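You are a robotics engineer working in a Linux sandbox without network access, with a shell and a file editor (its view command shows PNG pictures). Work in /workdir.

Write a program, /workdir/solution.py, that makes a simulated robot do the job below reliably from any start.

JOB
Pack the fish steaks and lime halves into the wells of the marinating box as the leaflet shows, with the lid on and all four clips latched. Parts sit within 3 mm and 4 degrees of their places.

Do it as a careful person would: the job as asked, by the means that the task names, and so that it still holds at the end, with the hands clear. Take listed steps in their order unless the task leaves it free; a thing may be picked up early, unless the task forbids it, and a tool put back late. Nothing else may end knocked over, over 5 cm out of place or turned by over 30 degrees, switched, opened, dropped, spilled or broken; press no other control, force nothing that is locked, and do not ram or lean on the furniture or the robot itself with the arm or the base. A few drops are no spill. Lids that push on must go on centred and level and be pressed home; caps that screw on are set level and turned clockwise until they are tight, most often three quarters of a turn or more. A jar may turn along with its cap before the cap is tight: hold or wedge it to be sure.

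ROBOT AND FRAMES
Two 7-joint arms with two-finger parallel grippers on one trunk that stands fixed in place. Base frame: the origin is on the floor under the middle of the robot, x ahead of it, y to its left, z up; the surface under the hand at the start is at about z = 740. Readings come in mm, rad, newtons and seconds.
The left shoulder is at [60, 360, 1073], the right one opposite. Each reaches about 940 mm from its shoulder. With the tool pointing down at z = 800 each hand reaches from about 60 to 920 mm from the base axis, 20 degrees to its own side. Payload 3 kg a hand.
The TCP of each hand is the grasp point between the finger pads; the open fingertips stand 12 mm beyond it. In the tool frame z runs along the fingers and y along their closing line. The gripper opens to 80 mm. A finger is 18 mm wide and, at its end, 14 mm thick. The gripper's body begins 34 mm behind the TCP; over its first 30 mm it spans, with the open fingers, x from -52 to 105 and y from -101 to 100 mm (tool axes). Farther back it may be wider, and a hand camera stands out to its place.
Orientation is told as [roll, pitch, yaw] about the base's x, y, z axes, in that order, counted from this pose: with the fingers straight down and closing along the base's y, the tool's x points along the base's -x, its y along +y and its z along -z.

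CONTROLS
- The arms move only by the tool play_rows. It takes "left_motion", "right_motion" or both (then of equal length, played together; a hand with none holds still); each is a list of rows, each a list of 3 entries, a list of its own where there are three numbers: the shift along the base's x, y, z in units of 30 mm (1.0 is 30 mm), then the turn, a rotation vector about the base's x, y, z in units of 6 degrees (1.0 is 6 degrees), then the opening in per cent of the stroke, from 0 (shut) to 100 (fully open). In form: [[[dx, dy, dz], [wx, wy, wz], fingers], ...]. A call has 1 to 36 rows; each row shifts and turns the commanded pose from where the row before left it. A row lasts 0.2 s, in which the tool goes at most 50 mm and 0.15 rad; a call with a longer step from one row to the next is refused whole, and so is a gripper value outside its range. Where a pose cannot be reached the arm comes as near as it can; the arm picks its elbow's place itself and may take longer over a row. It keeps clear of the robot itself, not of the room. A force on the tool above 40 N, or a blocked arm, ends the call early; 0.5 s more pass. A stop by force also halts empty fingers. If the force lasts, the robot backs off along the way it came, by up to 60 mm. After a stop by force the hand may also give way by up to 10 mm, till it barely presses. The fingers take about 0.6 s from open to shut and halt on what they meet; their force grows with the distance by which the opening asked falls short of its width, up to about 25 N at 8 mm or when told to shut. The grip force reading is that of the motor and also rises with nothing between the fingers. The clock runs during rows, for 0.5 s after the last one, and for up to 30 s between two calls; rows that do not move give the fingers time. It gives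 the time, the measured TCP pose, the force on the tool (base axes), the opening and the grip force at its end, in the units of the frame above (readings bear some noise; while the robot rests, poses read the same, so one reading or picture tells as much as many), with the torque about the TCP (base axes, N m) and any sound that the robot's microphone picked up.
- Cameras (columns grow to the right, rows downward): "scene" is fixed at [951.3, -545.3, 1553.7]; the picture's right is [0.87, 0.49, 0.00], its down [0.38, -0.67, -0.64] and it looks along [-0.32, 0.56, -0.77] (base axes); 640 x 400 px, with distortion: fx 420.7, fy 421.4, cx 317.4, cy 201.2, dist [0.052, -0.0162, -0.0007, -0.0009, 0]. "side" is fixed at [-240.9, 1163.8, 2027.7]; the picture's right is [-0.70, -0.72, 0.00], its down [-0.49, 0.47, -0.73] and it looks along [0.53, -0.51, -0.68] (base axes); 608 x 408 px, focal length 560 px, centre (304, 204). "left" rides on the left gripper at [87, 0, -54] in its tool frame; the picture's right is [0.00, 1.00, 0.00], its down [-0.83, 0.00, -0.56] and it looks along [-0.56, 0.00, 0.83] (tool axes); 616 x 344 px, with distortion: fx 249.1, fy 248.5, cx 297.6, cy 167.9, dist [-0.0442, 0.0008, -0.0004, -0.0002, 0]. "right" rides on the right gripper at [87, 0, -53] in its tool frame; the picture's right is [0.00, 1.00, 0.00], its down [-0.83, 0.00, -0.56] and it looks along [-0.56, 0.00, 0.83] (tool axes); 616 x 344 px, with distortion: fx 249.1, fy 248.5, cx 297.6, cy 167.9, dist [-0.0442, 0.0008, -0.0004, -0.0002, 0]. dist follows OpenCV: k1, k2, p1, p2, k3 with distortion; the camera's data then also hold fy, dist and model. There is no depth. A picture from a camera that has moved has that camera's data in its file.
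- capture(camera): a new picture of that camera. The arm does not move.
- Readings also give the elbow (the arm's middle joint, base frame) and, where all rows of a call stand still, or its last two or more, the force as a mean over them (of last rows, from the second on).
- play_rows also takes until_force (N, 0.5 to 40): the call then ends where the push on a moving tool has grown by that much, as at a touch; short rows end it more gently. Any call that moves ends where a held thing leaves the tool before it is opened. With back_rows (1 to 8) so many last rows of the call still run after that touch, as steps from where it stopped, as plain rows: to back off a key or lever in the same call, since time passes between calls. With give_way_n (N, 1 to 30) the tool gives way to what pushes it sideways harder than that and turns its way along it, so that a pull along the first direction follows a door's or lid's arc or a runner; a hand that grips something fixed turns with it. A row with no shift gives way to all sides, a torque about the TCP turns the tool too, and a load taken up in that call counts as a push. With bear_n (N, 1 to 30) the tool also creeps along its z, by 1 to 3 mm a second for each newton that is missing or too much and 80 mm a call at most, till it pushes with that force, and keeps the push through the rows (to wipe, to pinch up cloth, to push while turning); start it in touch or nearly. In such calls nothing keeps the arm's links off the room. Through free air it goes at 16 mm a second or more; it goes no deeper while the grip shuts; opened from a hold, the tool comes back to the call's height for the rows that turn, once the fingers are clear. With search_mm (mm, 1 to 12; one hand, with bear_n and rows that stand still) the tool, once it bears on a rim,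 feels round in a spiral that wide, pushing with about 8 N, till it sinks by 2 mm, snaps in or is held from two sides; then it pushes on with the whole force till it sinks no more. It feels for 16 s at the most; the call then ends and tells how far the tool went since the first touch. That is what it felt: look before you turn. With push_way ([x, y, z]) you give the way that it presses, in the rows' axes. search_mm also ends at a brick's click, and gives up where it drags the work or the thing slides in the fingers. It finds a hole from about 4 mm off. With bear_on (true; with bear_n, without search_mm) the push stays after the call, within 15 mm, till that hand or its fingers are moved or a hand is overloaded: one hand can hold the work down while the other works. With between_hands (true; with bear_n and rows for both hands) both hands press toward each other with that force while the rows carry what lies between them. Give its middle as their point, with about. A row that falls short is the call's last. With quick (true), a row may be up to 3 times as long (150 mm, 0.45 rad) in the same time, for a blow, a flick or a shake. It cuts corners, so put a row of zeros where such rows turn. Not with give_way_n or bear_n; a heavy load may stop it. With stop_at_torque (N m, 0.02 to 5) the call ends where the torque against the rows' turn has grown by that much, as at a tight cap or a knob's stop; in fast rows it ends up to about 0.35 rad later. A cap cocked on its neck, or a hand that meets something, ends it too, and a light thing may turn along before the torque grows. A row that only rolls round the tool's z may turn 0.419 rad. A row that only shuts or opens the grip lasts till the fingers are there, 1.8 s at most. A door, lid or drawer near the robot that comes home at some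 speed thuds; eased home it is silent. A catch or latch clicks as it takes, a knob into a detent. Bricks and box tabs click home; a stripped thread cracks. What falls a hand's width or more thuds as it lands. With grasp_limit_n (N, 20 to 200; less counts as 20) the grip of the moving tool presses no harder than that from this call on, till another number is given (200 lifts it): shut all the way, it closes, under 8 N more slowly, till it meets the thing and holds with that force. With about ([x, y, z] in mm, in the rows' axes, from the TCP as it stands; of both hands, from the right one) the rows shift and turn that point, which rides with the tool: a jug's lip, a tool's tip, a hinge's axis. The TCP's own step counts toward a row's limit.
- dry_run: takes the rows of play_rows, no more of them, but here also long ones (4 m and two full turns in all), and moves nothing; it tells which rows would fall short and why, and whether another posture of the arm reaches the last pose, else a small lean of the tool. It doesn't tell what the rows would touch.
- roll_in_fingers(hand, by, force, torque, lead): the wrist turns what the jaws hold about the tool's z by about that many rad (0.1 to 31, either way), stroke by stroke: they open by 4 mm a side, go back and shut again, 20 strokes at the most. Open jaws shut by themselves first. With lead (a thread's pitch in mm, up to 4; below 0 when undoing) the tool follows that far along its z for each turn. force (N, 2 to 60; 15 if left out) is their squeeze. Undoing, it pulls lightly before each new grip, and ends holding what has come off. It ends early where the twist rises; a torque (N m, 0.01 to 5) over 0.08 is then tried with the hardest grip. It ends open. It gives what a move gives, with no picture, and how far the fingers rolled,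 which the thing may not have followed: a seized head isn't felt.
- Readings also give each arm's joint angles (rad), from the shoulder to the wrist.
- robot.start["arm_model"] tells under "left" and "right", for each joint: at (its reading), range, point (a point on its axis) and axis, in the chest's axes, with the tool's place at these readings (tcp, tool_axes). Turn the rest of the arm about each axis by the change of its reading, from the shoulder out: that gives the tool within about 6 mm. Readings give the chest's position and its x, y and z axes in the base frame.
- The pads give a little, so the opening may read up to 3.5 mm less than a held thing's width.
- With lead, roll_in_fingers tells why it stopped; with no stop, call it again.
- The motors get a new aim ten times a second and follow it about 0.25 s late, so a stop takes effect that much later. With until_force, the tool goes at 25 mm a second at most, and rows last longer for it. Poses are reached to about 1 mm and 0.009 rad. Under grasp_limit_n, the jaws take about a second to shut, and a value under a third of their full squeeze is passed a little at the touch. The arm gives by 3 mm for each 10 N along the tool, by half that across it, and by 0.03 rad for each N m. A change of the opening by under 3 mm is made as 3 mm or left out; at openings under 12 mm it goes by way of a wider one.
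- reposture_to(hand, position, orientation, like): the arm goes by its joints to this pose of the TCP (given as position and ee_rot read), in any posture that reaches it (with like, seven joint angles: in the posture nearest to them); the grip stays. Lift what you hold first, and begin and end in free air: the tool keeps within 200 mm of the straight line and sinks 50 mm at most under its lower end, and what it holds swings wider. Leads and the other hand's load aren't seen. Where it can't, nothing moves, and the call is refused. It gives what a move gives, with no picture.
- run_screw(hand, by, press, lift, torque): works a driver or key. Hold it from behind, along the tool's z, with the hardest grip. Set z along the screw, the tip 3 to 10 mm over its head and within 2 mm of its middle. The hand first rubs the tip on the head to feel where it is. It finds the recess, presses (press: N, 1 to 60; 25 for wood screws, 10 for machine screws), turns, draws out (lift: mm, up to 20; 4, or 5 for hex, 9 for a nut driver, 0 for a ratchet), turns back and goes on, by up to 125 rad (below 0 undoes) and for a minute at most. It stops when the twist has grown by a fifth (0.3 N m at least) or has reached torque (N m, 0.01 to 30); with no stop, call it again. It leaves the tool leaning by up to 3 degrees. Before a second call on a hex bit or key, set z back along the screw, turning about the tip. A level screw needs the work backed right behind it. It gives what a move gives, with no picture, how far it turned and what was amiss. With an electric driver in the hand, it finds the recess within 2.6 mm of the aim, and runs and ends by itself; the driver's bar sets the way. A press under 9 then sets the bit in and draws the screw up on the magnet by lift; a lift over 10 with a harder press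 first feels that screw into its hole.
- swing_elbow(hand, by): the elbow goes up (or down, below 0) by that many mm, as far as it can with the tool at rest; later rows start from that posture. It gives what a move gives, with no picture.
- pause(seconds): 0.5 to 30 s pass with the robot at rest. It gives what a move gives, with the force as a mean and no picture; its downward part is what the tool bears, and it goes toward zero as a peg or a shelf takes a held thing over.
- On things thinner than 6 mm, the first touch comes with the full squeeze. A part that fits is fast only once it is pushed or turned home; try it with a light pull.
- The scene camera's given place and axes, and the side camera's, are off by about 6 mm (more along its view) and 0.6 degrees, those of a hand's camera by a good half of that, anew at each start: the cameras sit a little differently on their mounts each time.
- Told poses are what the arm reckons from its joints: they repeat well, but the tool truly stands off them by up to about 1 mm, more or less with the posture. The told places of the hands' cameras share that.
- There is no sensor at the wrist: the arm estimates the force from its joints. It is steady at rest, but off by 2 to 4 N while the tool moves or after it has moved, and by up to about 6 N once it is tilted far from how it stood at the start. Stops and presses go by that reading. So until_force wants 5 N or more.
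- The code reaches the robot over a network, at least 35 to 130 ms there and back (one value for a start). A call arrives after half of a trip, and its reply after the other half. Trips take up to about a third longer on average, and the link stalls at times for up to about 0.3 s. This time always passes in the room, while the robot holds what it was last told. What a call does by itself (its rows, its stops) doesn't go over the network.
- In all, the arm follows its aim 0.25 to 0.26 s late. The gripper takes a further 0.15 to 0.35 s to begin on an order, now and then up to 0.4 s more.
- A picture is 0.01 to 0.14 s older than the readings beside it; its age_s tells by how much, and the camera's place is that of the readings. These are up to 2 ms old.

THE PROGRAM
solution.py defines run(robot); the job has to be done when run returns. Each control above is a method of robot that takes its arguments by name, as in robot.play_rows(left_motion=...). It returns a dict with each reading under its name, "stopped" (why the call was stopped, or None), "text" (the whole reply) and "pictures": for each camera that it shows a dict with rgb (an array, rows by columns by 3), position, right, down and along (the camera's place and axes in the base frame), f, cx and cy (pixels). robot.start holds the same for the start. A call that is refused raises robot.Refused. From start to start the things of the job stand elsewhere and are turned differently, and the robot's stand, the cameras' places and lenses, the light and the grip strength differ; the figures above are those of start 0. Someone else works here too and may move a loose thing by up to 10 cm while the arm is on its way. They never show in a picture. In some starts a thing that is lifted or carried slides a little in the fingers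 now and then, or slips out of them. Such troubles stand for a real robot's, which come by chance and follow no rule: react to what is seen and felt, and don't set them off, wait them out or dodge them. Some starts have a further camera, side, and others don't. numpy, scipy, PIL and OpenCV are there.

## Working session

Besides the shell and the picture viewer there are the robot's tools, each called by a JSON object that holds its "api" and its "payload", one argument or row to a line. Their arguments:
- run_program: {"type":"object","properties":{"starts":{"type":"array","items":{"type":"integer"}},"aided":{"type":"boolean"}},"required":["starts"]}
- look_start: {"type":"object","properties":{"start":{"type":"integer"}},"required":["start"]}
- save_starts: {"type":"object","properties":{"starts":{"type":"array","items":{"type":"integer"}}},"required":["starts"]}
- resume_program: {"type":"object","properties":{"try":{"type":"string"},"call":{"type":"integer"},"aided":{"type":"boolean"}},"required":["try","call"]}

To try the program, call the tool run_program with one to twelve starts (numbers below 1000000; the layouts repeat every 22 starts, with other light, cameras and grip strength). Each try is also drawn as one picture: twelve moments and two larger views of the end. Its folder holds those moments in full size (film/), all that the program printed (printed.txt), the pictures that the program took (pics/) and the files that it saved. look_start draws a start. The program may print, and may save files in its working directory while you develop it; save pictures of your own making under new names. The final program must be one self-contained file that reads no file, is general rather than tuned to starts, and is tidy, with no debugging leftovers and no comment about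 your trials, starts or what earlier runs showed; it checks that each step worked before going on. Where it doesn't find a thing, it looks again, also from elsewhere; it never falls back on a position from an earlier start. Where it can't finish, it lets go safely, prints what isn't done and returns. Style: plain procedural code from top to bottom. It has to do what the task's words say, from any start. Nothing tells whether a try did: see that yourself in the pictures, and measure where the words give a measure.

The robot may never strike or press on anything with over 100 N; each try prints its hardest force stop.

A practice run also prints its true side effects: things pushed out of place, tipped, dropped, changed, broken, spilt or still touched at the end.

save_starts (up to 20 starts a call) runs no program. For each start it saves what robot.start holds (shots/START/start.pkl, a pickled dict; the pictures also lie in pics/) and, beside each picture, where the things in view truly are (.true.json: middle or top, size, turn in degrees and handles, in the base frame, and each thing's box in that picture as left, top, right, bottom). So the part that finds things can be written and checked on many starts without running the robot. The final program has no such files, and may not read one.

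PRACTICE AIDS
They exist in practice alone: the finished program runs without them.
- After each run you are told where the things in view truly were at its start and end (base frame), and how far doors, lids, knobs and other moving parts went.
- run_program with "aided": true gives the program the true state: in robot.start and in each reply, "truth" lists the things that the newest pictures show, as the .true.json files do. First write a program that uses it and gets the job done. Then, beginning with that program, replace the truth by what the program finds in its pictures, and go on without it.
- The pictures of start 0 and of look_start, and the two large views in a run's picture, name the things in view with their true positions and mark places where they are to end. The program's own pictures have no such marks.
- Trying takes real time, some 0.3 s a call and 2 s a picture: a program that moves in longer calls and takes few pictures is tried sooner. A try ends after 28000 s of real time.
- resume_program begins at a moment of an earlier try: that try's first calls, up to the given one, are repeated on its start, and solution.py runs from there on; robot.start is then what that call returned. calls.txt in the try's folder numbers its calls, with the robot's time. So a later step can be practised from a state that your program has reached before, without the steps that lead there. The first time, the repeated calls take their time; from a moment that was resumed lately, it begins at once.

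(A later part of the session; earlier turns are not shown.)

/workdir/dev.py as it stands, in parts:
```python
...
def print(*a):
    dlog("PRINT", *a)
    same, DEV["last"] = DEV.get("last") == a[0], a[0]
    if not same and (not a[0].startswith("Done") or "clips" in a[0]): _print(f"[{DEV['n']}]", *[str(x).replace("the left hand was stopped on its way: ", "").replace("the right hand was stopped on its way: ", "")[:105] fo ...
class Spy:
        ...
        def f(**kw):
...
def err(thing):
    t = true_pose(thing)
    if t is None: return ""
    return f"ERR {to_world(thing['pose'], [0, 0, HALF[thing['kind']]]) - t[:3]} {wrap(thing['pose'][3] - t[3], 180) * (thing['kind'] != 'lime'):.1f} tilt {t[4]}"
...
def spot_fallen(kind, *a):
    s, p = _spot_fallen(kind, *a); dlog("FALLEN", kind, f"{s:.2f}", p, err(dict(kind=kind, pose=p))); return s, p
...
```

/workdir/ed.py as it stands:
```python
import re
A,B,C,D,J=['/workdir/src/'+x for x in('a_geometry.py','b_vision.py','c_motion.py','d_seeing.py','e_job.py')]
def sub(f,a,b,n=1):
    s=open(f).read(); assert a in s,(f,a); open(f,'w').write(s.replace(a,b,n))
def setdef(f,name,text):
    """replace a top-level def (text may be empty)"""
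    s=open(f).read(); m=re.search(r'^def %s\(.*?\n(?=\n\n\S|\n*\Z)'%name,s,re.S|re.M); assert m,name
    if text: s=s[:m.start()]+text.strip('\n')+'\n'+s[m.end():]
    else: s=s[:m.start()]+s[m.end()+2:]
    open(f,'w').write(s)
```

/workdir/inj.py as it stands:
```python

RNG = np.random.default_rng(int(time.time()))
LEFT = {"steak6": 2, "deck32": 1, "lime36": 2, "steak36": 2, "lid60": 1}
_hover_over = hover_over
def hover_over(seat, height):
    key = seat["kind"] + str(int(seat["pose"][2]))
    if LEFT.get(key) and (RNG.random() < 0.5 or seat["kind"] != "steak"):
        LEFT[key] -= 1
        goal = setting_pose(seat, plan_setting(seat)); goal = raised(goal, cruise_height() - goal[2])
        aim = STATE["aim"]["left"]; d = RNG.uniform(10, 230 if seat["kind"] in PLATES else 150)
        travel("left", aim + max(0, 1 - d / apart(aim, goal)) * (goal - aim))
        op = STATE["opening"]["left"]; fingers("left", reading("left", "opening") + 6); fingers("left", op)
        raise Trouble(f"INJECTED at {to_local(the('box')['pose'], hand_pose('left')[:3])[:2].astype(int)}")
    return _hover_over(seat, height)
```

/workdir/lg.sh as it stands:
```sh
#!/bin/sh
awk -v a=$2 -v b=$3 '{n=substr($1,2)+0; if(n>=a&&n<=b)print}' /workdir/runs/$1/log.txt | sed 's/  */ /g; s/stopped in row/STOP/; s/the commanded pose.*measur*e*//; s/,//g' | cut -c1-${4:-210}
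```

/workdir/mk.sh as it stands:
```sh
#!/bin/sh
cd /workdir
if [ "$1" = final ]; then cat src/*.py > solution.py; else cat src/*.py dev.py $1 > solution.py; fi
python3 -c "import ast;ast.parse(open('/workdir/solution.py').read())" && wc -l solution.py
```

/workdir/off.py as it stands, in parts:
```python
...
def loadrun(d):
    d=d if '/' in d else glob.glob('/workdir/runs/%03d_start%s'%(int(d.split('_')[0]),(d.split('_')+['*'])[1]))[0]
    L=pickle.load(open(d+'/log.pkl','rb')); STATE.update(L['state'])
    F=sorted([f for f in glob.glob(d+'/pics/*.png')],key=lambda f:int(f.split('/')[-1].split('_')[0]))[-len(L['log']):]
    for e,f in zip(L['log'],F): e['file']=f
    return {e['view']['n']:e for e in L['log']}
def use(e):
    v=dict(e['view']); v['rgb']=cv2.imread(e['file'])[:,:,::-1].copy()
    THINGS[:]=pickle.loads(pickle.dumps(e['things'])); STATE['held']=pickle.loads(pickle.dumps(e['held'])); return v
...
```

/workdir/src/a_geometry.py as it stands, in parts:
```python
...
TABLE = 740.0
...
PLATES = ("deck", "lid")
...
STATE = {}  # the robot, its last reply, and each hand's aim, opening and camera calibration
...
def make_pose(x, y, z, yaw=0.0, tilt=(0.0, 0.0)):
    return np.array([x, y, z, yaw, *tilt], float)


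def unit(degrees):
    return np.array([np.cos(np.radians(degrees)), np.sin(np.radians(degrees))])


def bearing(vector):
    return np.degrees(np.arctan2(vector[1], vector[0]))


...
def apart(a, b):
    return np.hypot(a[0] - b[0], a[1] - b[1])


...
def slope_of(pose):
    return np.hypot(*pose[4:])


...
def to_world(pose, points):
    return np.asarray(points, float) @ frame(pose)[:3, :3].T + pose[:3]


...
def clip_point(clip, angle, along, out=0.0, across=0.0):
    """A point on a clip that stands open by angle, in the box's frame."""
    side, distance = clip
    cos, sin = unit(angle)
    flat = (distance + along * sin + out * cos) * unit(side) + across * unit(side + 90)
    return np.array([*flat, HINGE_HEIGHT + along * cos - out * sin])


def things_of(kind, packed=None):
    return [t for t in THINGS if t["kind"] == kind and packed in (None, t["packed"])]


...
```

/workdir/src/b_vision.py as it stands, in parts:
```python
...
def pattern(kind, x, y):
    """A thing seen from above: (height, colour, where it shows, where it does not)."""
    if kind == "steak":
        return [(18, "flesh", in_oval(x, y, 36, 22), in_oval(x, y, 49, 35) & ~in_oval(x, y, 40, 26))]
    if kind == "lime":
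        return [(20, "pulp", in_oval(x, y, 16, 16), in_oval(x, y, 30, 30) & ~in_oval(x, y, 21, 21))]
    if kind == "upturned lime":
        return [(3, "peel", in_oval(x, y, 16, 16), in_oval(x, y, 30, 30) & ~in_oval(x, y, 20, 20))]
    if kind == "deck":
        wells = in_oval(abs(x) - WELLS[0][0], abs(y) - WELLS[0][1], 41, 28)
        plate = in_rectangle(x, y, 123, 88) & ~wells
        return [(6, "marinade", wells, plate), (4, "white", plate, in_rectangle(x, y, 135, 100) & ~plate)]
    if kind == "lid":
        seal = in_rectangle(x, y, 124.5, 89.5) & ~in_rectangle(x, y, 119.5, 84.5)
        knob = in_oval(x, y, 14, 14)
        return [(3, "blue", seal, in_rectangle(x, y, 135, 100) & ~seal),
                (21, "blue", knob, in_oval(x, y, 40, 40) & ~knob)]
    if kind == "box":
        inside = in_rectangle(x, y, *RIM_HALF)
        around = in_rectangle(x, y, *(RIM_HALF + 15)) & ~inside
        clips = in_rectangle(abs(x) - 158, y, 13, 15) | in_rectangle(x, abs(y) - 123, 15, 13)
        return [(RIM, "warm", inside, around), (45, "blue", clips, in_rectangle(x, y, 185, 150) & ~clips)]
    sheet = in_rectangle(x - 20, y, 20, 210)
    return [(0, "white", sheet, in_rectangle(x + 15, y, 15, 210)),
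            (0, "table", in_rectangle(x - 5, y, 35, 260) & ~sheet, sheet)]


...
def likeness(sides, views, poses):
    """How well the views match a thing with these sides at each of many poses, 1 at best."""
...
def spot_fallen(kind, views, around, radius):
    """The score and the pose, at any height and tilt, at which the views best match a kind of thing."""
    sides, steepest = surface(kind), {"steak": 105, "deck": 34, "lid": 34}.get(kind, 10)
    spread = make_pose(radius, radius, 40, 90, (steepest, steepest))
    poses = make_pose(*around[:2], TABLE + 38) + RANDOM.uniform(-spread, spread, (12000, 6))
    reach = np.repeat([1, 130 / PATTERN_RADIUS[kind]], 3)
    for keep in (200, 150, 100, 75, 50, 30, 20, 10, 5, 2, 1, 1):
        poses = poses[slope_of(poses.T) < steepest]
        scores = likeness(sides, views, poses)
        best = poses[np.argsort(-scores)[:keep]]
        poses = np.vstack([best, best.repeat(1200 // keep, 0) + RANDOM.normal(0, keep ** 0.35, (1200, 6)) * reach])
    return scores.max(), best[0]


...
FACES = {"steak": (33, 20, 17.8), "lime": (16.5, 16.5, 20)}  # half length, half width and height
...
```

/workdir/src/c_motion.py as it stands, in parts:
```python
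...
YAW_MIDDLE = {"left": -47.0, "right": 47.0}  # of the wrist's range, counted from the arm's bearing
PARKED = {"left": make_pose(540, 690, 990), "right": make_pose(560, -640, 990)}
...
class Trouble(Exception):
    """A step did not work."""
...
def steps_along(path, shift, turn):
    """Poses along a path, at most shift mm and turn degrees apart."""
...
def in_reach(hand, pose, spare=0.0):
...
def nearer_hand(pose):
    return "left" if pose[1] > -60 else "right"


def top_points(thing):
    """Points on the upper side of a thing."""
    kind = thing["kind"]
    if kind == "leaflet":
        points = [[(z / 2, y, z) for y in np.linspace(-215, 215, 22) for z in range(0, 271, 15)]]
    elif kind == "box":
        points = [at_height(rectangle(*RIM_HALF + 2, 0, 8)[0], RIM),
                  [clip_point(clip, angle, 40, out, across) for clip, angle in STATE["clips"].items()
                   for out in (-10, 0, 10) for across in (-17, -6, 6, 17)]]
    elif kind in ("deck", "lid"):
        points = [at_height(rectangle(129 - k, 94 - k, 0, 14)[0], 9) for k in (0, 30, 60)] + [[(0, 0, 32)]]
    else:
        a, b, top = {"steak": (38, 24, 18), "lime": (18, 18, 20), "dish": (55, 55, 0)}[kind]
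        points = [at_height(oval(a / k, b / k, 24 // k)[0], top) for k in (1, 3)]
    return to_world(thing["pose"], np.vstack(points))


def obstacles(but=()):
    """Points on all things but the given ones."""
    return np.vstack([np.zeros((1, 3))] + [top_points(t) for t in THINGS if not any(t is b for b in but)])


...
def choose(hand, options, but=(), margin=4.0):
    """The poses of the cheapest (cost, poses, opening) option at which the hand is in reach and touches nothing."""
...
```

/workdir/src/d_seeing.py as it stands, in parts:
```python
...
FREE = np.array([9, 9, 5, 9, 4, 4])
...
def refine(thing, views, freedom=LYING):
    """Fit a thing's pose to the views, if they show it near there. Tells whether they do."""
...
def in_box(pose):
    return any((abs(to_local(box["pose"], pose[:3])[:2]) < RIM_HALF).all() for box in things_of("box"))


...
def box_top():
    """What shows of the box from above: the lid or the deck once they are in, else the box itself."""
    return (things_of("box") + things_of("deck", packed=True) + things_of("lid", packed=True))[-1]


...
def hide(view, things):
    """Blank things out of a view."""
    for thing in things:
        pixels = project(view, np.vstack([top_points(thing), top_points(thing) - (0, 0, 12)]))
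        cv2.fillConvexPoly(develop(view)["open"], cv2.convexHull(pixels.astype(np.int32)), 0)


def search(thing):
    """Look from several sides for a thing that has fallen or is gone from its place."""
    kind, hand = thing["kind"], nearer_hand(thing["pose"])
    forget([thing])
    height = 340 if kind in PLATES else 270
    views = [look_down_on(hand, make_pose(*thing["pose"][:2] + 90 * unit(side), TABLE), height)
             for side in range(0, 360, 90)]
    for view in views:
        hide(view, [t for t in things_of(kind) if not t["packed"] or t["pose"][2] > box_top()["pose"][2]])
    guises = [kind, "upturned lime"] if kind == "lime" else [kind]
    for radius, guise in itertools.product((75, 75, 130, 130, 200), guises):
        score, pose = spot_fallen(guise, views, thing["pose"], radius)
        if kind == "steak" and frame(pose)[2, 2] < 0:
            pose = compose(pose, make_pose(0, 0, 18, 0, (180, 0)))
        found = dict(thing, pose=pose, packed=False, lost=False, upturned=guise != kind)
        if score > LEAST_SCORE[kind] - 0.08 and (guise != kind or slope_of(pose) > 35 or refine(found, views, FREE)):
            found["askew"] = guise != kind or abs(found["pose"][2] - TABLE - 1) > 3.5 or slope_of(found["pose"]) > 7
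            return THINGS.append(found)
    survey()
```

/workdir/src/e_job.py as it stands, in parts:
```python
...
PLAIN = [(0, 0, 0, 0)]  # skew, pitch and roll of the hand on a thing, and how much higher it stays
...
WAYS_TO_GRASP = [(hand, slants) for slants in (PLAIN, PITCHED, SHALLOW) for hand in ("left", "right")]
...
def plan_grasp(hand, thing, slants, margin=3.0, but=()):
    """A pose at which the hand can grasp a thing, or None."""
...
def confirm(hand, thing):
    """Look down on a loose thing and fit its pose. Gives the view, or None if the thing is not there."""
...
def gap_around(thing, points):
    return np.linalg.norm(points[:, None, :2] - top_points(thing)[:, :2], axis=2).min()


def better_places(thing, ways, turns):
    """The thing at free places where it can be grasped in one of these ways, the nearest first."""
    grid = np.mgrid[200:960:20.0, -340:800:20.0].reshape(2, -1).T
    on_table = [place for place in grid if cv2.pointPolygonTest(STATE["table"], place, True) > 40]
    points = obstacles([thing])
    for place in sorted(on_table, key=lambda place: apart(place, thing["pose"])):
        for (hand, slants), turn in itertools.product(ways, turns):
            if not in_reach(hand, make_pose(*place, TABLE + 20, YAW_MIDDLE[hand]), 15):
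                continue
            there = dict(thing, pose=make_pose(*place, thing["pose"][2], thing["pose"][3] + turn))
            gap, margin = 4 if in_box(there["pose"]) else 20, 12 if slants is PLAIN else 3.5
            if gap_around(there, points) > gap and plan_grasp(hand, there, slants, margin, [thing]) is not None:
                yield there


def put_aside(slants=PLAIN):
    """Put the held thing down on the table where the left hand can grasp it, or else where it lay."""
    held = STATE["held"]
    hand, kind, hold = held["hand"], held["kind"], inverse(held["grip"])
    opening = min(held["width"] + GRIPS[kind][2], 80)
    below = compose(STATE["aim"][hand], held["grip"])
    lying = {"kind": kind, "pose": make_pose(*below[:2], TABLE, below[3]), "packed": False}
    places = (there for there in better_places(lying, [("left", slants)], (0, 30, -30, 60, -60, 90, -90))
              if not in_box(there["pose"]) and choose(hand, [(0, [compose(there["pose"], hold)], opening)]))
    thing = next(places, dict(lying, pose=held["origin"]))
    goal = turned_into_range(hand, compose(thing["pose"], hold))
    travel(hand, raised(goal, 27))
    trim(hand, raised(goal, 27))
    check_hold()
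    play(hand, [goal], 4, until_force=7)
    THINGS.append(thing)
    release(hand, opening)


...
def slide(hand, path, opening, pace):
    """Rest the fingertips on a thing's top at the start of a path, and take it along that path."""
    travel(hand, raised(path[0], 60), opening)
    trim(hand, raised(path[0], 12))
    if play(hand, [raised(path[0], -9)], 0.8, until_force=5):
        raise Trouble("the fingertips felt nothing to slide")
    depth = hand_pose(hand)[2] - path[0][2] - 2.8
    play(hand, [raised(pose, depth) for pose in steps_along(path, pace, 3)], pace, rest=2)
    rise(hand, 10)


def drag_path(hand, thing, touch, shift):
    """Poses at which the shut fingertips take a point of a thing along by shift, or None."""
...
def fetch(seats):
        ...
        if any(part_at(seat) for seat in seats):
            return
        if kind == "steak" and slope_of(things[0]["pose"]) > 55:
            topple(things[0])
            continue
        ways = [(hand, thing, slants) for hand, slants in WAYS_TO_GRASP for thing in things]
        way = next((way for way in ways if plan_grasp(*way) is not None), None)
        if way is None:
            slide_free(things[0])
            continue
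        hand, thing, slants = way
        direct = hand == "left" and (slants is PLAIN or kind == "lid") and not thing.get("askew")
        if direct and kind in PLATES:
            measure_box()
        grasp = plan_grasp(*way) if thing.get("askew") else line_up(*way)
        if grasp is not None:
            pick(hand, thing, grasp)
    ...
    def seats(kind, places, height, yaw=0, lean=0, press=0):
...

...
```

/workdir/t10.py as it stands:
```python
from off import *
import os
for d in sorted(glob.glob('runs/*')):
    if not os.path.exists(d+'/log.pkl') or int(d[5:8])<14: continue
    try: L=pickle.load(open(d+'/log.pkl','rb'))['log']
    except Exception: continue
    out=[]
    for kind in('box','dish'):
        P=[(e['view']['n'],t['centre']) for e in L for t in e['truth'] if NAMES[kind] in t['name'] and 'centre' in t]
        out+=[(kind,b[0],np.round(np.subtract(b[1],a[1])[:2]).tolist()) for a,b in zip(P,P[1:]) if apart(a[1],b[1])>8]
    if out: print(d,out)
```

```bash
cd /workdir && cat > acc.py <<'EOF'
import re,glob,sys,numpy as np
np.set_printoptions(precision=2,suppress=True,linewidth=170)
G={}; first={}
for d in sorted(glob.glob('runs/*')):
    if int(d[5:8])<int(sys.argv[1]): continue
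    try: T=open(d+'/log.txt').read()
    except: continue
    last={}
    for m in re.finditer(r'RESULT (\w+)\((\S+)\) est \[(.*?)\] true \[(.*?)\] (\S+) tilt \S+ True',T):
        k=(m[1],)+tuple(map(int,m[2].split(','))); e=np.array(m[3].split(),float); t=np.array(m[4].split(),float)
        if m[1]=='lime': e[:2]=-e[1],e[0]
        if k not in last: first.setdefault(k,[]).append([*e[:2],e[3]])
        last[k]=[*e[:2],e[3],*t[:2],float(m[5])]
    for k,v in last.items():
        if np.hypot(*v[:2])<4: G.setdefault(k,[]).append(v)
for k,v in sorted(G.items(),key=lambda kv:(kv[0][0],kv[0][3])):
    v=np.array(v); d=v[:,3:]-v[:,:3]; r=np.hypot(v[:,3],v[:,4])
    print(k,len(v),'first est',np.median(first[k],0)[:2],'true-est',d.mean(0)[:2],'sd',d.std(0)[:3 if k[0]!='lime' else 2],'true sd',v[:,3:5].std(0),'top',np.sort(r)[-3:])
EOF
python3 acc.py 24
```

```text
('deck', 0, 0, 32) 30 first est [0.1 0.1] true-est [0.02 0.04] sd [0.51 0.63 0.39] true sd [0.76 0.9 ] top [2.01 2.19 2.26]
('lid', 0, 0, 60) 26 first est [0.1 0. ] true-est [0.13 0.33] sd [0.44 0.5  0.45] true sd [0.66 0.68] top [1.42 1.46 1.48]
('lime', 0, 55, 36) 27 first est [-0.1  0. ] true-est [0.01 0.29] sd [0.64 0.72] true sd [0.66 1.08] top [2.09 2.1  2.11]
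('lime', 0, -55, 36) 26 first est [-0.1   0.35] true-est [0.43 0.16] sd [0.55 0.56] true sd [0.84 0.86] top [1.9  2.02 2.68]
('steak', 73, 43, 6) 34 first est [ 0.2 -0.4] true-est [0.07 0.24] sd [0.66 0.62 0.75] true sd [0.87 0.7 ] top [1.78 1.9  1.97]
('steak', 73, -43, 6) 34 first est [0.4  0.05] true-est [0.21 0.39] sd [0.59 0.47 0.69] true sd [0.83 0.65] top [1.84 1.84 2.11]
('steak', -73, 43, 6) 30 first est [-0.25 -0.05] true-est [-0.5  -0.28] sd [0.45 0.83 0.77] true sd [0.76 0.77] top [1.9  2.01 2.4 ]
('steak', -73, -43, 6) 31 first est [-0.4  0.5] true-est [-0.45 -0.09] sd [0.57 0.83 0.69] true sd [0.76 0.79] top [2.16 2.3  2.62]
('steak', 73, 43, 36) 25 first est [-0.8 -0.5] true-est [0.42 0.48] sd [0.6  0.64 0.59] true sd [0.68 0.76] top [1.49 2.02 2.16]
('steak', 73, -43, 36) 25 first est [-0.1  0.6] true-est [0.5  0.35] sd [0.7  0.51 0.57] true sd [0.87 0.78] top [2.32 2.62 2.91]
('steak', -73, 43, 36) 25 first est [ 0.4 -0.3] true-est [-0.56  0.02] sd [0.67 0.96 0.59] true sd [0.94 0.77] top [1.91 1.98 2.12]
('steak', -73, -43, 36) 25 first est [0.6 0.3] true-est [-0.32  0.04] sd [0.64 0.85 0.63] true sd [0.84 0.77] top [1.96 2.01 2.02]
```

```bash
cd /workdir && cp -r src src_bak36 && ./mk.sh inj.py
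```

```text
1627 solution.py
```

{"api": "run_program", "payload": {
  "starts": [33,37,44],
  "aided": true
}}

```text
start 33: the program ran to its end; ended at 622 s after 309 calls; force stops 1, the hardest at 40 N; side effects: mb dish tipped; mb steak2 on the floor; mb dish on the floor; mb lime2 on the floor; picture: runs/037_start33/film.png
truly, at the start (base frame, mm): steel marinating box middle [646.0, 192.0, 773.0], turned -23.0 degrees; white upper deck middle [472.0, 512.0, 755.0], turned -91.0 degrees; clear box lid middle [832.0, 526.0, 756.0], turned 69.0 degrees; turmeric rubbed fish steak middle [423.0, -131.0, 751.0], turned -174.0 degrees; turmeric rubbed fish steak middle [378.0, -254.0, 750.0], turned 81.0 degrees; turmeric rubbed fish steak middle [517.0, 6.0, 750.0], turned 1.0 degrees; turmeric rubbed fish steak middle [520.0, -180.0, 751.0], turned -98.0 degrees; turmeric rubbed fish steak middle [677.0, -300.0, 749.0], turned 155.0 degrees; turmeric rubbed fish steak middle [600.0, -181.0, 751.0], turned -95.0 degrees; turmeric rubbed fish steak middle [715.0, -6.0, 751.0], turned 77.0 degrees; turmeric rubbed fish steak middle [768.0, -124.0, 749.0], turned -117.0 degrees; lime half middle [439.0, 176.0, 754.0], turned -90.0 degrees; lime half middle [439.0, 108.0, 754.0], turned -90.0 degrees; left box clip middle [501.0, 253.0, 781.0], turned to 70.0 degrees (shut 0.0, open 70.0); small steel dish middle [439.0, 142.0, 744.0], turned -90.0 degrees; front box clip middle [599.0, 80.0, 781.0], turned to 70.0 degrees (shut 0.0, open 70.0)
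truly, at the end (base frame, mm): steel marinating box middle [487.0, -56.0, 773.0], turned 2.0 degrees; white upper deck middle [487.0, -55.0, 787.0], turned 2.0 degrees; clear box lid middle [832.0, 526.0, 756.0], turned 69.0 degrees; turmeric rubbed fish steak middle [414.0, -12.0, 755.0], turned 179.0 degrees; turmeric rubbed fish steak middle [244.0, -149.0, 9.0], turned -130.0 degrees; turmeric rubbed fish steak middle [416.0, -100.0, 755.0], turned 1.0 degrees; turmeric rubbed fish steak middle [564.0, -92.0, 755.0], turned 4.0 degrees; turmeric rubbed fish steak middle [662.0, -401.0, 749.0], turned -169.0 degrees; turmeric rubbed fish steak middle [559.0, -7.0, 755.0], turned 5.0 degrees; turmeric rubbed fish steak middle [658.0, -148.0, 751.0], turned 80.0 degrees; turmeric rubbed fish steak middle [768.0, -124.0, 749.0], turned -117.0 degrees; lime half middle [466.0, -124.0, 788.0], turned -174.0 degrees; lime half middle [206.0, 206.0, 10.0], turned 16.0 degrees
truly, parts that move: left box clip turns from 0 (shut) to 70 (open) degrees: 70 at the start, 70 to 70 on the way, 70 at the end; front box clip turns from 0 (shut) to 70 (open) degrees: 70 at the start, 70 to 70 on the way, 70 at the end; back box clip turns from 0 (shut) to 70 (open) degrees: 70 at the start, 70 to 70 on the way, 70 at the end; right box clip turns from 0 (shut) to 70 (open) degrees: 70 at the start, 70 to 70 on the way, 70 at the end
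[50] Trouble with the lower steaks: INJECTED at [65 87]
[176] Trouble with the deck: INJECTED at [ 148 -121]
[239] Trouble with the lime halves: INJECTED at [20 59]
[281] Trouble with the lime halves: stopped in row 25 (left hand): the force on the tool passed its limit at 40
[289] Trouble with the lime halves: the box is not to be seen
[307] Giving up: too many troubles with the lime halves. Not done: the lime halves, the upper steaks, the lid,

start 37: the program ran to its end; ended at 644 s after 335 calls; force stops 1, the hardest at 43 N; side effects: none; picture: runs/037_start37/film.png
truly, at the start (base frame, mm): steel marinating box middle [619.0, 197.0, 773.0], turned 104.0 degrees; white upper deck middle [498.0, 620.0, 755.0], turned -99.0 degrees; clear box lid middle [768.0, 522.0, 756.0], turned 173.0 degrees; turmeric rubbed fish steak middle [442.0, -63.0, 751.0], turned -89.0 degrees; turmeric rubbed fish steak middle [432.0, -171.0, 751.0], turned -99.0 degrees; turmeric rubbed fish steak middle [551.0, -88.0, 751.0], turned 13.0 degrees; turmeric rubbed fish steak middle [512.0, -178.0, 751.0], turned -103.0 degrees; turmeric rubbed fish steak middle [716.0, -90.0, 751.0], turned -79.0 degrees; turmeric rubbed fish steak middle [725.0, -180.0, 751.0], turned 160.0 degrees; turmeric rubbed fish steak middle [502.0, -260.0, 750.0], turned 178.0 degrees; turmeric rubbed fish steak middle [702.0, -279.0, 750.0], turned 106.0 degrees; lime half middle [417.0, 198.0, 754.0], turned -94.0 degrees; lime half middle [412.0, 130.0, 754.0], turned -94.0 degrees; steel fish board middle [557.0, -127.0, 741.0], turned -95.0 degrees; back box clip middle [500.0, 168.0, 781.0], turned to 70.0 degrees (shut 0.0, open 70.0); right box clip middle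 [581.0, 349.0, 781.0], turned to 70.0 degrees (shut 0.0, open 70.0)
truly, at the end (base frame, mm): steel marinating box middle [619.0, 196.0, 773.0], turned 104.0 degrees; white upper deck middle [619.0, 197.0, 787.0], turned -76.0 degrees; clear box lid middle [768.0, 522.0, 756.0], turned 173.0 degrees; turmeric rubbed fish steak middle [559.0, 256.0, 755.0], turned -76.0 degrees; turmeric rubbed fish steak middle [573.0, 20.0, 750.0], turned 61.0 degrees; turmeric rubbed fish steak middle [596.0, 114.0, 755.0], turned -76.0 degrees; turmeric rubbed fish steak middle [716.0, -90.0, 751.0], turned -79.0 degrees; turmeric rubbed fish steak middle [725.0, -180.0, 751.0], turned 160.0 degrees; turmeric rubbed fish steak middle [678.0, 135.0, 755.0], turned 104.0 degrees; turmeric rubbed fish steak middle [702.0, -279.0, 750.0], turned 106.0 degrees; lime half middle [509.0, 194.0, 753.0], turned -159.0 degrees; lime half middle [412.0, 130.0, 754.0], turned -94.0 degrees; back box clip middle [501.0, 167.0, 781.0], turned to 70.0 degrees (shut 0.0, open 70.0); small steel dish middle [414.0, 164.0, 744.0], turned -94.0 degrees; left box clip middle [657.0, 44.0, 781.0], turned to 70.0 degrees (shut 0.0, open 70.0); right box clip middle [580.0, 348.0, 781.0], turned to 70.0 degrees (shut 0.0, open 70.0)
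truly, parts that move: back box clip turns from 0 (shut) to 70 (open) degrees: 70 at the start, 70 to 70 on the way, 70 at the end; right box clip turns from 0 (shut) to 70 (open) degrees: 70 at the start, 70 to 70 on the way, 70 at the end; left box clip turns from 0 (shut) to 70 (open) degrees: 70 at the start, 70 to 70 on the way, 70 at the end; front box clip turns from 0 (shut) to 70 (open) degrees: 70 at the start, 70 to 70 on the way, 70 at the end
[54] Trouble with the lower steaks: INJECTED at [50 56]
[134] Trouble with the lower steaks: INJECTED at [-161   84]
[238] Trouble with the deck: INJECTED at [46  2]
[288] Trouble with the lime halves: INJECTED at [ 40 170]
[310] Trouble with the lime halves: INJECTED at [15 99]
[323] Trouble with the lime halves: stopped in row 2 (left hand): the force on the tool passed its limit at 43 
      ~~~~~~~~~~~^^^^^^^^^^^^^^^^^^^^^^^^^^^^^^^^^^^^^
  File "solution.py", line 1591, in spot_fallen
    s, p = _spot_fallen(kind, *a); dlog("FALLEN", kind, f"{s:.2f}", p, err(dict(kind=kind, pose=p))); return s, p
                                                                       ~~~^^^^^^^^^^^^^^^^^^^^^^^^^
  File "solution.py", line 1556, in err
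    t = true_pose(thing)
  File "solution.py", line 1550, in true_pose
    L = [t for t in DEV["truth"] if NAMES[thing["kind"]] in t["name"] and "centre" in t]
                                    ~~~~~^^^^^^^^^^^^^^^
KeyError: 'upturned lime'

start 44: the program ran to its end; ended at 1980 s after 964 calls; force stops 0; side effects: none; picture: runs/037_start44/film.png
truly, at the start (base frame, mm): steel marinating box middle [741.0, 189.0, 773.0], turned -118.0 degrees; white upper deck middle [608.0, 525.0, 755.0], turned -104.0 degrees; clear box lid middle [931.0, 546.0, 756.0], turned 180.0 degrees; turmeric rubbed fish steak middle [551.0, -108.0, 751.0], turned -30.0 degrees; turmeric rubbed fish steak middle [604.0, -221.0, 751.0], turned -84.0 degrees; turmeric rubbed fish steak middle [663.0, -97.0, 751.0], turned -82.0 degrees; turmeric rubbed fish steak middle [690.0, -285.0, 750.0], turned -174.0 degrees; turmeric rubbed fish steak middle [742.0, -83.0, 751.0], turned -71.0 degrees; turmeric rubbed fish steak middle [681.0, -203.0, 751.0], turned -71.0 degrees; turmeric rubbed fish steak middle [839.0, -38.0, 751.0], turned 168.0 degrees; turmeric rubbed fish steak middle [872.0, -201.0, 751.0], turned 161.0 degrees; lime half middle [521.0, 128.0, 754.0], turned -92.0 degrees; lime half middle [519.0, 60.0, 754.0], turned -92.0 degrees; front box clip middle [633.0, 245.0, 781.0], turned to 70.0 degrees (shut 0.0, open 70.0); steel fish board middle [712.0, -146.0, 741.0], turned -80.0 degrees; small steel dish middle [520.0, 94.0, 744.0], turned -92.0 degrees
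truly, at the end (base frame, mm): steel marinating box middle [635.0, 293.0, 773.0], turned -121.0 degrees; white upper deck middle [636.0, 293.0, 787.0], turned -121.0 degrees; clear box lid middle [635.0, 293.0, 816.0], turned -121.0 degrees; turmeric rubbed fish steak middle [640.0, 375.0, 755.0], turned 55.0 degrees; turmeric rubbed fish steak middle [565.0, 249.0, 755.0], turned -119.0 degrees; turmeric rubbed fish steak middle [713.0, 331.0, 755.0], turned 55.0 degrees; turmeric rubbed fish steak middle [635.0, 378.0, 785.0], turned 59.0 degrees; turmeric rubbed fish steak middle [709.0, 334.0, 785.0], turned 59.0 degrees; turmeric rubbed fish steak middle [637.0, 205.0, 755.0], turned -119.0 degrees; turmeric rubbed fish steak middle [562.0, 253.0, 785.0], turned 61.0 degrees; turmeric rubbed fish steak middle [634.0, 210.0, 785.0], turned 59.0 degrees; lime half middle [683.0, 264.0, 786.0], turned -162.0 degrees; lime half middle [562.0, 309.0, 786.0], turned -172.0 degrees; left box clip middle [705.0, 408.0, 798.0], turned to 0.0 degrees (shut 0.0, open 70.0); front box clip middle [551.0, 344.0, 798.0], turned to 0.0 degrees (shut 0.0, open 70.0)
truly, parts that move: front box clip turns from 0 (shut) to 70 (open) degrees: 70 at the start, 0 to 70 on the way, 0 at the end; right box clip turns from 0 (shut) to 70 (open) degrees: 70 at the start, 0 to 70 on the way, 0 at the end; left box clip turns from 0 (shut) to 70 (open) degrees: 70 at the start, 0 to 70 on the way, 0 at the end; back box clip turns from 0 (shut) to 70 (open) degrees: 70 at the start, -0 to 70 on the way, -0 at the end
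[51] Trouble with the lower steaks: INJECTED at [43 40]
[182] Trouble with the lower steaks: INJECTED at [-169  -62]
[267] Trouble with the deck: INJECTED at [29 35]
[283] Trouble with the deck: stopped in row 4 (left hand): the held thing left the tool; the commanded pose is 
[335] Trouble with the lime halves: INJECTED at [-98 125]
[359] Trouble with the lime halves: INJECTED at [-43  71]
[479] Trouble with the upper steaks: INJECTED at [26 31]
[507] Trouble with the upper steaks: the steak slipped out of the fingers
[536] Trouble with the upper steaks: the fingers met something on the way to the steak
[620] Trouble with the upper steaks: INJECTED at [ -40 -115]
[799] Trouble with the lid: INJECTED at [141   1]
[962] Done: the clips
```

```bash
cd /workdir && sed -i 's/<14: continue/<int(sys.argv[1]): continue/; s/in(.box.,.dish.)/in("box",)/' t10.py && python3 t10.py 37; ./lg.sh 037_start33 266 282 170 | sed 's/move //'
```

```text
runs/037_start33 [('box', 273, [-159.0, -248.0])]
runs/037_start44 [('box', 528, [-103.0, 45.0]), ('box', 559, [-3.0, 60.0])]
[266] trim l 6 [596.3 136.2 822.2] [ -0.1 -0.3 -99.7] F [0.0 -0.7 4.1] op 0.0 17.7 t 538.6 
[267] slide slide_free l 27 [597.3 135.6 813.7] [ 0.4 0. -100. ] F [-1.1 -1.3 5.6] op 0.0 17.8 t 542.4 STOP 16 (left hand): the force on the tool changed by as much as wa
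[268] slide slide_free l 36 [519.5 -10.3 812.1] [ 0.1 0.4 -99.1] F [7.2 16.0 8.6] op 0.0 17.5 t 550.1 
[269] slide slide_free l 30 [454.5 -135.5 811.6] [ 0. 0.4 -99.4] F [4.9 12.5 6.1] op 0.0 17.1 t 556.7 heard: thud thud thud 
[270] rise l 5 [449.8 -140.7 843.7] [ -0.2 0.1 -100. ] F [1.3 1.8 0.6] op 0.0 18.2 t 558.3 
[271] fly l 25 [535.3 689.6 990.5] [-0.4 0. -0.2] F [-1.4 -1.2 2.4] op 0.0 18.1 t 563.9 
[272] fly r 18 [598.1 -111.3 925.5] [ 0. 24.9 30. ] F [0.5 -0.6 1.4] op 79.9 0.1 t 568.0 
[274] fly r 10 [498.7 -9.8 925.6] [ 0.1 24.9 45. ] F [2.4 0.2 0.8] op 79.9 0.1 t 570.7 
[276] fly r 9 [409.4 -99.2 925.8] [ 0.1 24.9 45. ] F [1.5 -0.4 0.3] op 79.9 0.0 t 573.2 
[278] fly r 9 [499.1 -189.6 925.3] [ 0.1 24.9 45. ] F [1.0 0.5 0.1] op 79.9 0.0 t 575.6 
[279] FALLEN lime 0.96 [ 466.4 -126.9 773.7 64.5 -1.7 -9.7] ERR [-1.2 -2.6 -4.4] 0.0 tilt 13.0
[279] fit search lime [ 467.8 -124. 777. 91.7 3.5 -12. ] 0.85 4.00 ERR [-0.3 -0.6 -1.3] 0.0 tilt 13.0
[279] mount {'left': [0.23 -1.47 -3.54 0.22 -0.08 -0.01] 'right': [3.24 3.16 4.59 0.41 -0.3 -0.07]}
[280] fly r 17 [559.5 -639.6 991.5] [ 0.1 -0.1 0.1] F [1.2 0.7 -0.4] op 79.9 0.0 t 581.3 
[281] fly l 25 [457.1 -126.3 825.7] [ 11.5 -3.8 -56.1] F [-0.1 2.1 4.8] op 47.4 0.1 t 587.3 STOP 25 (left hand): the force on the tool passed its limit at 40 N (the 
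[281] PRINT Trouble with the lime halves: the left hand was stopped on its way: STOP 25 (left hand): the force on the tool passed its limit at 40 N (the readings are from
[282] fingers release l 5 [458.3 -125.7 826.3] [ 11.4 -3.9 -56. ] F [2.1 3.2 6.6] op 53.6 0.1 t 589.3 
```

```bash
cd /workdir && ./lg.sh 037_start33 240 265 150 | sed 's/move //' | grep -v "^\[[0-9]*\] \(fly\|trim\|mount\|rise\)"; echo; ./lg.sh 037_start44 480 560 150 | sed 's/move //; s/F \[.*\] op/op/' | grep -v "^\[[0-9]*\] \(fly\|trim\|mount\|rise\|spot box\|fit check_box\|fingers squeeze\)"; echo;  ./lg.sh 037_start37 311 323 150 | sed 's/move //' | grep -v "mount\|spot box\|check_box" | tail -5
```

```text
[241] spot box 0.59@[645 191 158]
[241] fit check_box deck [644.9 190.1 772. 157.5 0. 0. ] 0.84 1.00 ERR [-0.1 -0.9 -0. ] 0.5 tilt 0.0
[249] FALLEN lime 0.79 [594.7 129.5 779.8 -50.7 -3.8 -4.2] ERR [-5. -5.8 0.7] -0.0 tilt 43.0
[249] fit search lime [600.3 135. 772.2 -77.9 5.1 -8.1] 0.48 3.92 ERR [-0.1 -1.9 -6.9] -0.0 tilt 43.0
[254] slide slide_free l 30 [599.1 133.7 819.8] [ 0.2 0.3 -99.9] F [-1.5 -0.5 6.7] op 0.0 17.9 t 485.8 STOP 4 (left hand): the force on the tool chang
[255] slide slide_free l 24 [677.1 177.2 815.6] [ 0. -0.1 -100. ] F [-2.1 2.0 1.1] op 0.0 18.0 t 491.2 
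[264] FALLEN lime 0.94 [ 598.3 135. 777.1 -127.4 -1.5 -9.1] ERR [-1.3 -1.7 -1. ] 0.0 tilt 15.0
[264] fit search lime [ 601.8 136.9 778.4 -100.2 1.7 -16.2] 0.74 4.00 ERR [ 1. -0.4 -0. ] -0.0 tilt 15.0

[489] FALLEN steak 0.77 [728.5 222.6 783.5 45.7 5.9 16.5] ERR [ 1.1 -0.3 -3.9] 1.7 tilt 26.0
[489] fit search steak [726.8 224.2 789.4 41. 12.8 22.8] 0.99 3.64 ERR [0.3 0.3 1.5] -3.0 tilt 26.0
[493] pick fetch l 7 [735.7 219.9 808.6] [-25.2 -10.5 -96.1] op 71.6 0.1 t 1006.9 
[507] PRINT Trouble with the upper steaks: the steak slipped out of the fingers
[508] fingers release l 5 [735.4 219.8 807.1] [-25.4 -10.8 -96.1] op 57.1 0.1 t 1036.9 
[519] FALLEN steak 0.75 [721.7 223.4 775. 55.4 2.9 -0.4] ERR [-0.3 0.9 -6. ] 2.4 tilt 2.0
[519] fit search steak [722. 223.5 782.7 54.5 3.1 0.7] 0.96 3.59 ERR [0.1 1. 1.7] 1.5 tilt 2.0
[523] slide slide_free l 27 [722.8 222.3 815.4] [ 14.1 -32.4 -44.1] op 0.0 21.6 t 1077.9 STOP 22 (left hand): the force on the tool c
[524] slide slide_free l 36 [567.8 276.4 819.4] [ 14.4 -33.6 -44.4] op 0.0 21.8 t 1085.7 
[525] slide slide_free l 2 [567.8 276.4 819.4] [ 14.3 -33.5 -44.4] op 0.0 21.2 t 1086.7 
[534] FALLEN steak 0.87 [ 599.1 274. 775.2 -106.5 3.9 1.7] ERR [ 0.4 1.4 -5.8] 2.5 tilt 2.0
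[534] fit search steak [ 599.9 273.2 783.1 -110.1 1.9 -1. ] 0.94 3.80 ERR [0.8 0.8 2.1] -1.1 tilt 2.0
[536] pick fetch l 7 [600.0 271.4 818.9] [ 1.1 1.8 -74.1] op 70.0 0.2 t 1112.4 STOP 4 (left hand): the force on the tool changed by 
[536] PRINT Trouble with the upper steaks: the fingers met something on the way to the steak
[537] fingers release l 5 [600.2 271.4 819.3] [ 1.5 1.6 -74.1] op 76.9 0.1 t 1114.4 
[550] FALLEN steak 0.78 [600.1 274.6 777.8 59.4 -0.7 -0.8] ERR [ 1. 2.7 -3.2] -11.6 tilt 2.0
[550] fit search steak [599.6 273. 783.1 70. 2.2 -0.4] 0.95 3.58 ERR [0.5 0.6 2.1] -1.0 tilt 2.0
[554] slide slide_free l 28 [599.9 271.8 815.3] [-11.2 33.5 56.7] op 0.0 24.7 t 1159.2 STOP 22 (left hand): the force on the tool chan
[555] slide slide_free l 36 [641.5 432.4 817.2] [-11.3 33.6 56.4] op 0.0 24.7 t 1167.0 
[556] slide slide_free l 2 [641.5 432.5 817.2] [-11.4 33.6 56.4] op 0.0 25.1 t 1168.0 

[320] fit search lime [508. 195.8 733.3 18.3 5.9 -5.5] 0.40 3.38 ERR [-2. 0.8 -9.8] -0.0 tilt 46.0
[321] fly l 14 [505.8 194.2 828.1] [ 13.4 15.2 -158.4] F [0.1 -1.0 0.6] op 0.0 17.5 t 622.7 
[322] trim l 6 [504.7 192.4 789.6] [ 13.9 15. -158. ] F [-3.3 -0.9 22.3] op 0.0 17.3 t 624.4 
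[323] trim l 2 [504.3 196.1 789.9] [ 14. 14.7 -158.1] F [-0.1 10.4 2.3] op 6.7 0.1 t 625.4 STOP 2 (left hand): the force on the tool passed its l
[323] PRINT Trouble with the lime halves: the left hand was stopped on its way: STOP 2 (left hand): the force on the tool passed its limit at 43 N (th
```

```bash
cd /workdir && cat > e13.py <<'EOF'
exec(open('ed.py').read())
setdef(J,'better_places','''
def better_places(thing, ways, turns):
    """The thing at free places on the table where it can be grasped in one of these ways, the nearest first."""
    grid = np.mgrid[200:960:20.0, -340:800:20.0].reshape(2, -1).T
    on_table = [place for place in grid if cv2.pointPolygonTest(STATE["table"], place, True) > 40]
    points = obstacles([thing])
    for place in sorted(on_table, key=lambda place: apart(place, thing["pose"])):
        for (hand, slants), turn in itertools.product(ways, turns):
            there = dict(thing, pose=make_pose(*place, thing["pose"][2], thing["pose"][3] + turn))
            if (in_reach(hand, make_pose(*place, TABLE + 20, YAW_MIDDLE[hand]), 15)
                    and not in_box(there["pose"]) and gap_around(there, points) > 20
                    and plan_grasp(hand, there, slants, 12 if slants is PLAIN else 3.5, [thing]) is not None):
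                yield there
''')
sub(J,'''              if not in_box(there["pose"]) and choose(hand''','''              if choose(hand''')
setdef(J,'slide_free','''
def way_is_free(thing, goal):
    points = obstacles([thing])
    gaps = [gap_around(dict(thing, pose=step), points) for step in steps_along([thing["pose"], goal], 15, 90)]
    return min(gaps) >= min(gaps[0], 10)


def slide_free(thing, seats):
    """Slide a thing that no hand can grasp to a place where one can or, inside the box, to one of these seats."""
    if not (thing.get("askew") or confirm(nearer_hand(thing["pose"]), thing)):
        return
    pose = thing["pose"]
    if in_box(pose):
        hand, goals = "left", sorted(map(place_of, seats), key=lambda goal: apart(goal, pose))
    else:
        hand = min(PARKED, key=lambda hand: apart(STATE["shoulder"][hand], pose))
        goals = (there["pose"] for there in better_places(thing, WAYS_TO_GRASP[2:4], [0])
                 if way_is_free(thing, there["pose"]))
    way = unit(bearing(STATE["shoulder"][hand] - pose[:3]) - pose[3])
    near_edge = (*way / max(abs(way) / (108, 74)), 9)
    touch = to_world(pose, near_edge if thing["kind"] in PLATES else (0, 0, FACES[thing["kind"]][2]))
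    for goal in goals:
        path = drag_path(hand, thing, touch, (goal - pose)[:2])
        if path:
            thing.update(pose=(pose + goal) / 2, lost=True)
            return slide(hand, path, 0, 5)
    thing["lost"] = True
    raise Trouble(f"the {thing['kind']} lies out of reach")
''')
sub(J,'slide_free(things[0])','slide_free(things[0], seats)')
sub(J,'''steps_along(path, pace, 3)], pace, rest=2)''','''steps_along(path, pace, 3)], pace, rest=2, until_force=16)''')
sub(C,'''[clip_point(clip, angle, 40, out, across) for clip, angle in STATE["clips"].items()
                   for out in (-10, 0, 10) for across in (-17, -6, 6, 17)]]''','''[clip_point(clip, angle, *point, across) for clip, angle in STATE["clips"].items()
                   for point in ((12, 0), (26, 0), (40, -10), (40, 0), (40, 10)) for across in (-17, -6, 6, 17)]]''')
sub(B,'{"steak": 105, "deck": 34, "lid": 34}.get(kind, 10)','{"steak": 105, "lime": 60, "upturned lime": 10}.get(kind, 34)')
sub(B,'scores = likeness(sides, views, poses)\n','scores = likeness(sides, views, poses) - (kind == "lime") * slope_of(poses.T) / 700\n')
sub(D,'''        found = dict(thing, pose=pose, packed=False''','''        if kind == "lime":
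            pose[3] = bearing(pose[4:]) - 90
        found = dict(thing, pose=pose, packed=False''')
sub('/workdir/dev.py','err(dict(kind=kind, pose=p))','err(dict(kind=kind.split()[-1], pose=p))')
EOF
python3 e13.py; python3 chk.py; cat > t11.py <<'EOF'
from fall import *
import re
for d in sorted(glob.glob('runs/027_*')+glob.glob('runs/037_*')):
    R=loadrun(d); txt=open(d+'/log.txt').read(); K=3 if '027' in d else 4
    for m in list({m[1]:m for m in re.finditer(r'\[(\d+)\] FALLEN lime (\S+) \[(.*?)\]',txt)}.values())[:4]:
        N=[n for n in R if n<=int(m[1])][-K:]
        V=[use(R[n]) for n in N]; at=np.mean([v['position'] for v in V],0)
        T=[t for n in N for t in R[n]['truth'] if 'lime' in t['name']]; t=min(T,key=lambda t:apart(t['centre'],np.array(m[3].split(),float)))
        if t.get('tilt',0)>100 and int(m[1])>220: continue
        for v in V: hide(v,[x for x in things_of('lime') if not x["packed"] or x["pose"][2] > box_top()["pose"][2]])
        s,p=spot_fallen('lime',V,at,75); f=dict(kind='lime',pose=p.copy()); ok=refine(f,V,FREE)
        print(d[5:],m[1],t.get('tilt',0),'| %.2f'%s,(to_world(p,[0,0,10])-t['centre']).round().astype(int),'%.0f'%slope_of(p),ok and ((to_world(f['pose'],[0,0,10])-t['centre']).round().astype(int).tolist(),round(slope_of(f['pose'])))); sys.stdout.flush()
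EOF
python3 t11.py; grep -h "slide nudge\|slide slide_free" runs/03[56]*/log.txt runs/029*/log.txt | sed 's/.*slide \(\S*\) .* F \(\[[^]]*\]\).*/\1 \2/' | paste - - | head -14
```

```text
unused set()
unused local fit {'unknown'}
027_start33 216 169 | 0.09 [ 11   2 -32] 7 False
027_start35 242 0 | 0.97 [ 0  0 -3] 1 ([0, -1, 1], 0)
027_start35 274 0 | 0.95 [ 1  1 -4] 0 ([0, -1, 0], 0)
027_start44 305 0 | 0.89 [ 2  0 -1] 4 ([1, 1, 1], 3)
027_start44 316 0 | 0.87 [-4  1 -4] 26 ([-3, 0, -1], 23)
037_start33 249 43 | 0.87 [ 0 -2 -2] 41 ([0, -1, 1], 46)
037_start33 264 15 | 0.95 [-2 -2  0] 3 ([-2, -3, -6], 12)
037_start33 279 13 | 0.94 [-1 -2 -3] 12 ([0, -1, -1], 12)
037_start37 298 0 | 0.97 [ 0 -1 -2] 3 ([0, 0, 0], 2)
037_start37 320 46 | 0.67 [-1  2  3] 54 ([0, 0, 1], 49)
037_start37 335 46 | 0.83 [-2  4  4] 49 ([0, 1, 2], 51)
037_start44 345 0 | 0.96 [-1  2  3] 1 ([0, 1, 1], 1)
037_start44 369 4 | 0.90 [ 1  0 -3] 3 ([0, 1, -1], 3)
nudge [-0.5, 0.2, 0.5]	nudge [-3.0, 5.2, 7.5]
nudge [-0.1, 0.9, 1.7]	nudge [-1.2, -1.1, 6.6]
nudge [0.3, 1.8, 2.1]	nudge [-2.8, -0.2, 7.5]
nudge [1.0, 0.7, 1.5]	nudge [2.7, -0.4, 6.4]
nudge [-1.2, 0.5, 0.5]	nudge [-1.2, -1.4, 11.2]
slide_free [0.2, -2.6, 1.5]	slide_free [5.0, -0.1, 2.7]
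nudge [-1.2, 0.1, -1.5]	nudge [3.1, -0.1, 4.9]
slide_free [-0.6, -1.1, -0.2]	slide_free [-0.6, -2.7, -0.5]
nudge [-0.7, 0.6, 1.3]	nudge [-0.1, -2.6, 6.7]
nudge [0.5, 1.3, 1.1]	nudge [2.9, 1.2, 5.6]
nudge [0.0, 0.2, 1.7]	nudge [0.4, 0.0, 4.7]
nudge [2.4, 0.6, 0.4]	nudge [-1.3, 0.0, 5.9]
slide_free [0.5, 0.9, 0.5]	slide_free [3.4, 1.1, 4.8]
nudge [1.7, 0.9, 1.8]	nudge [-1.3, -0.3, 5.7]
```

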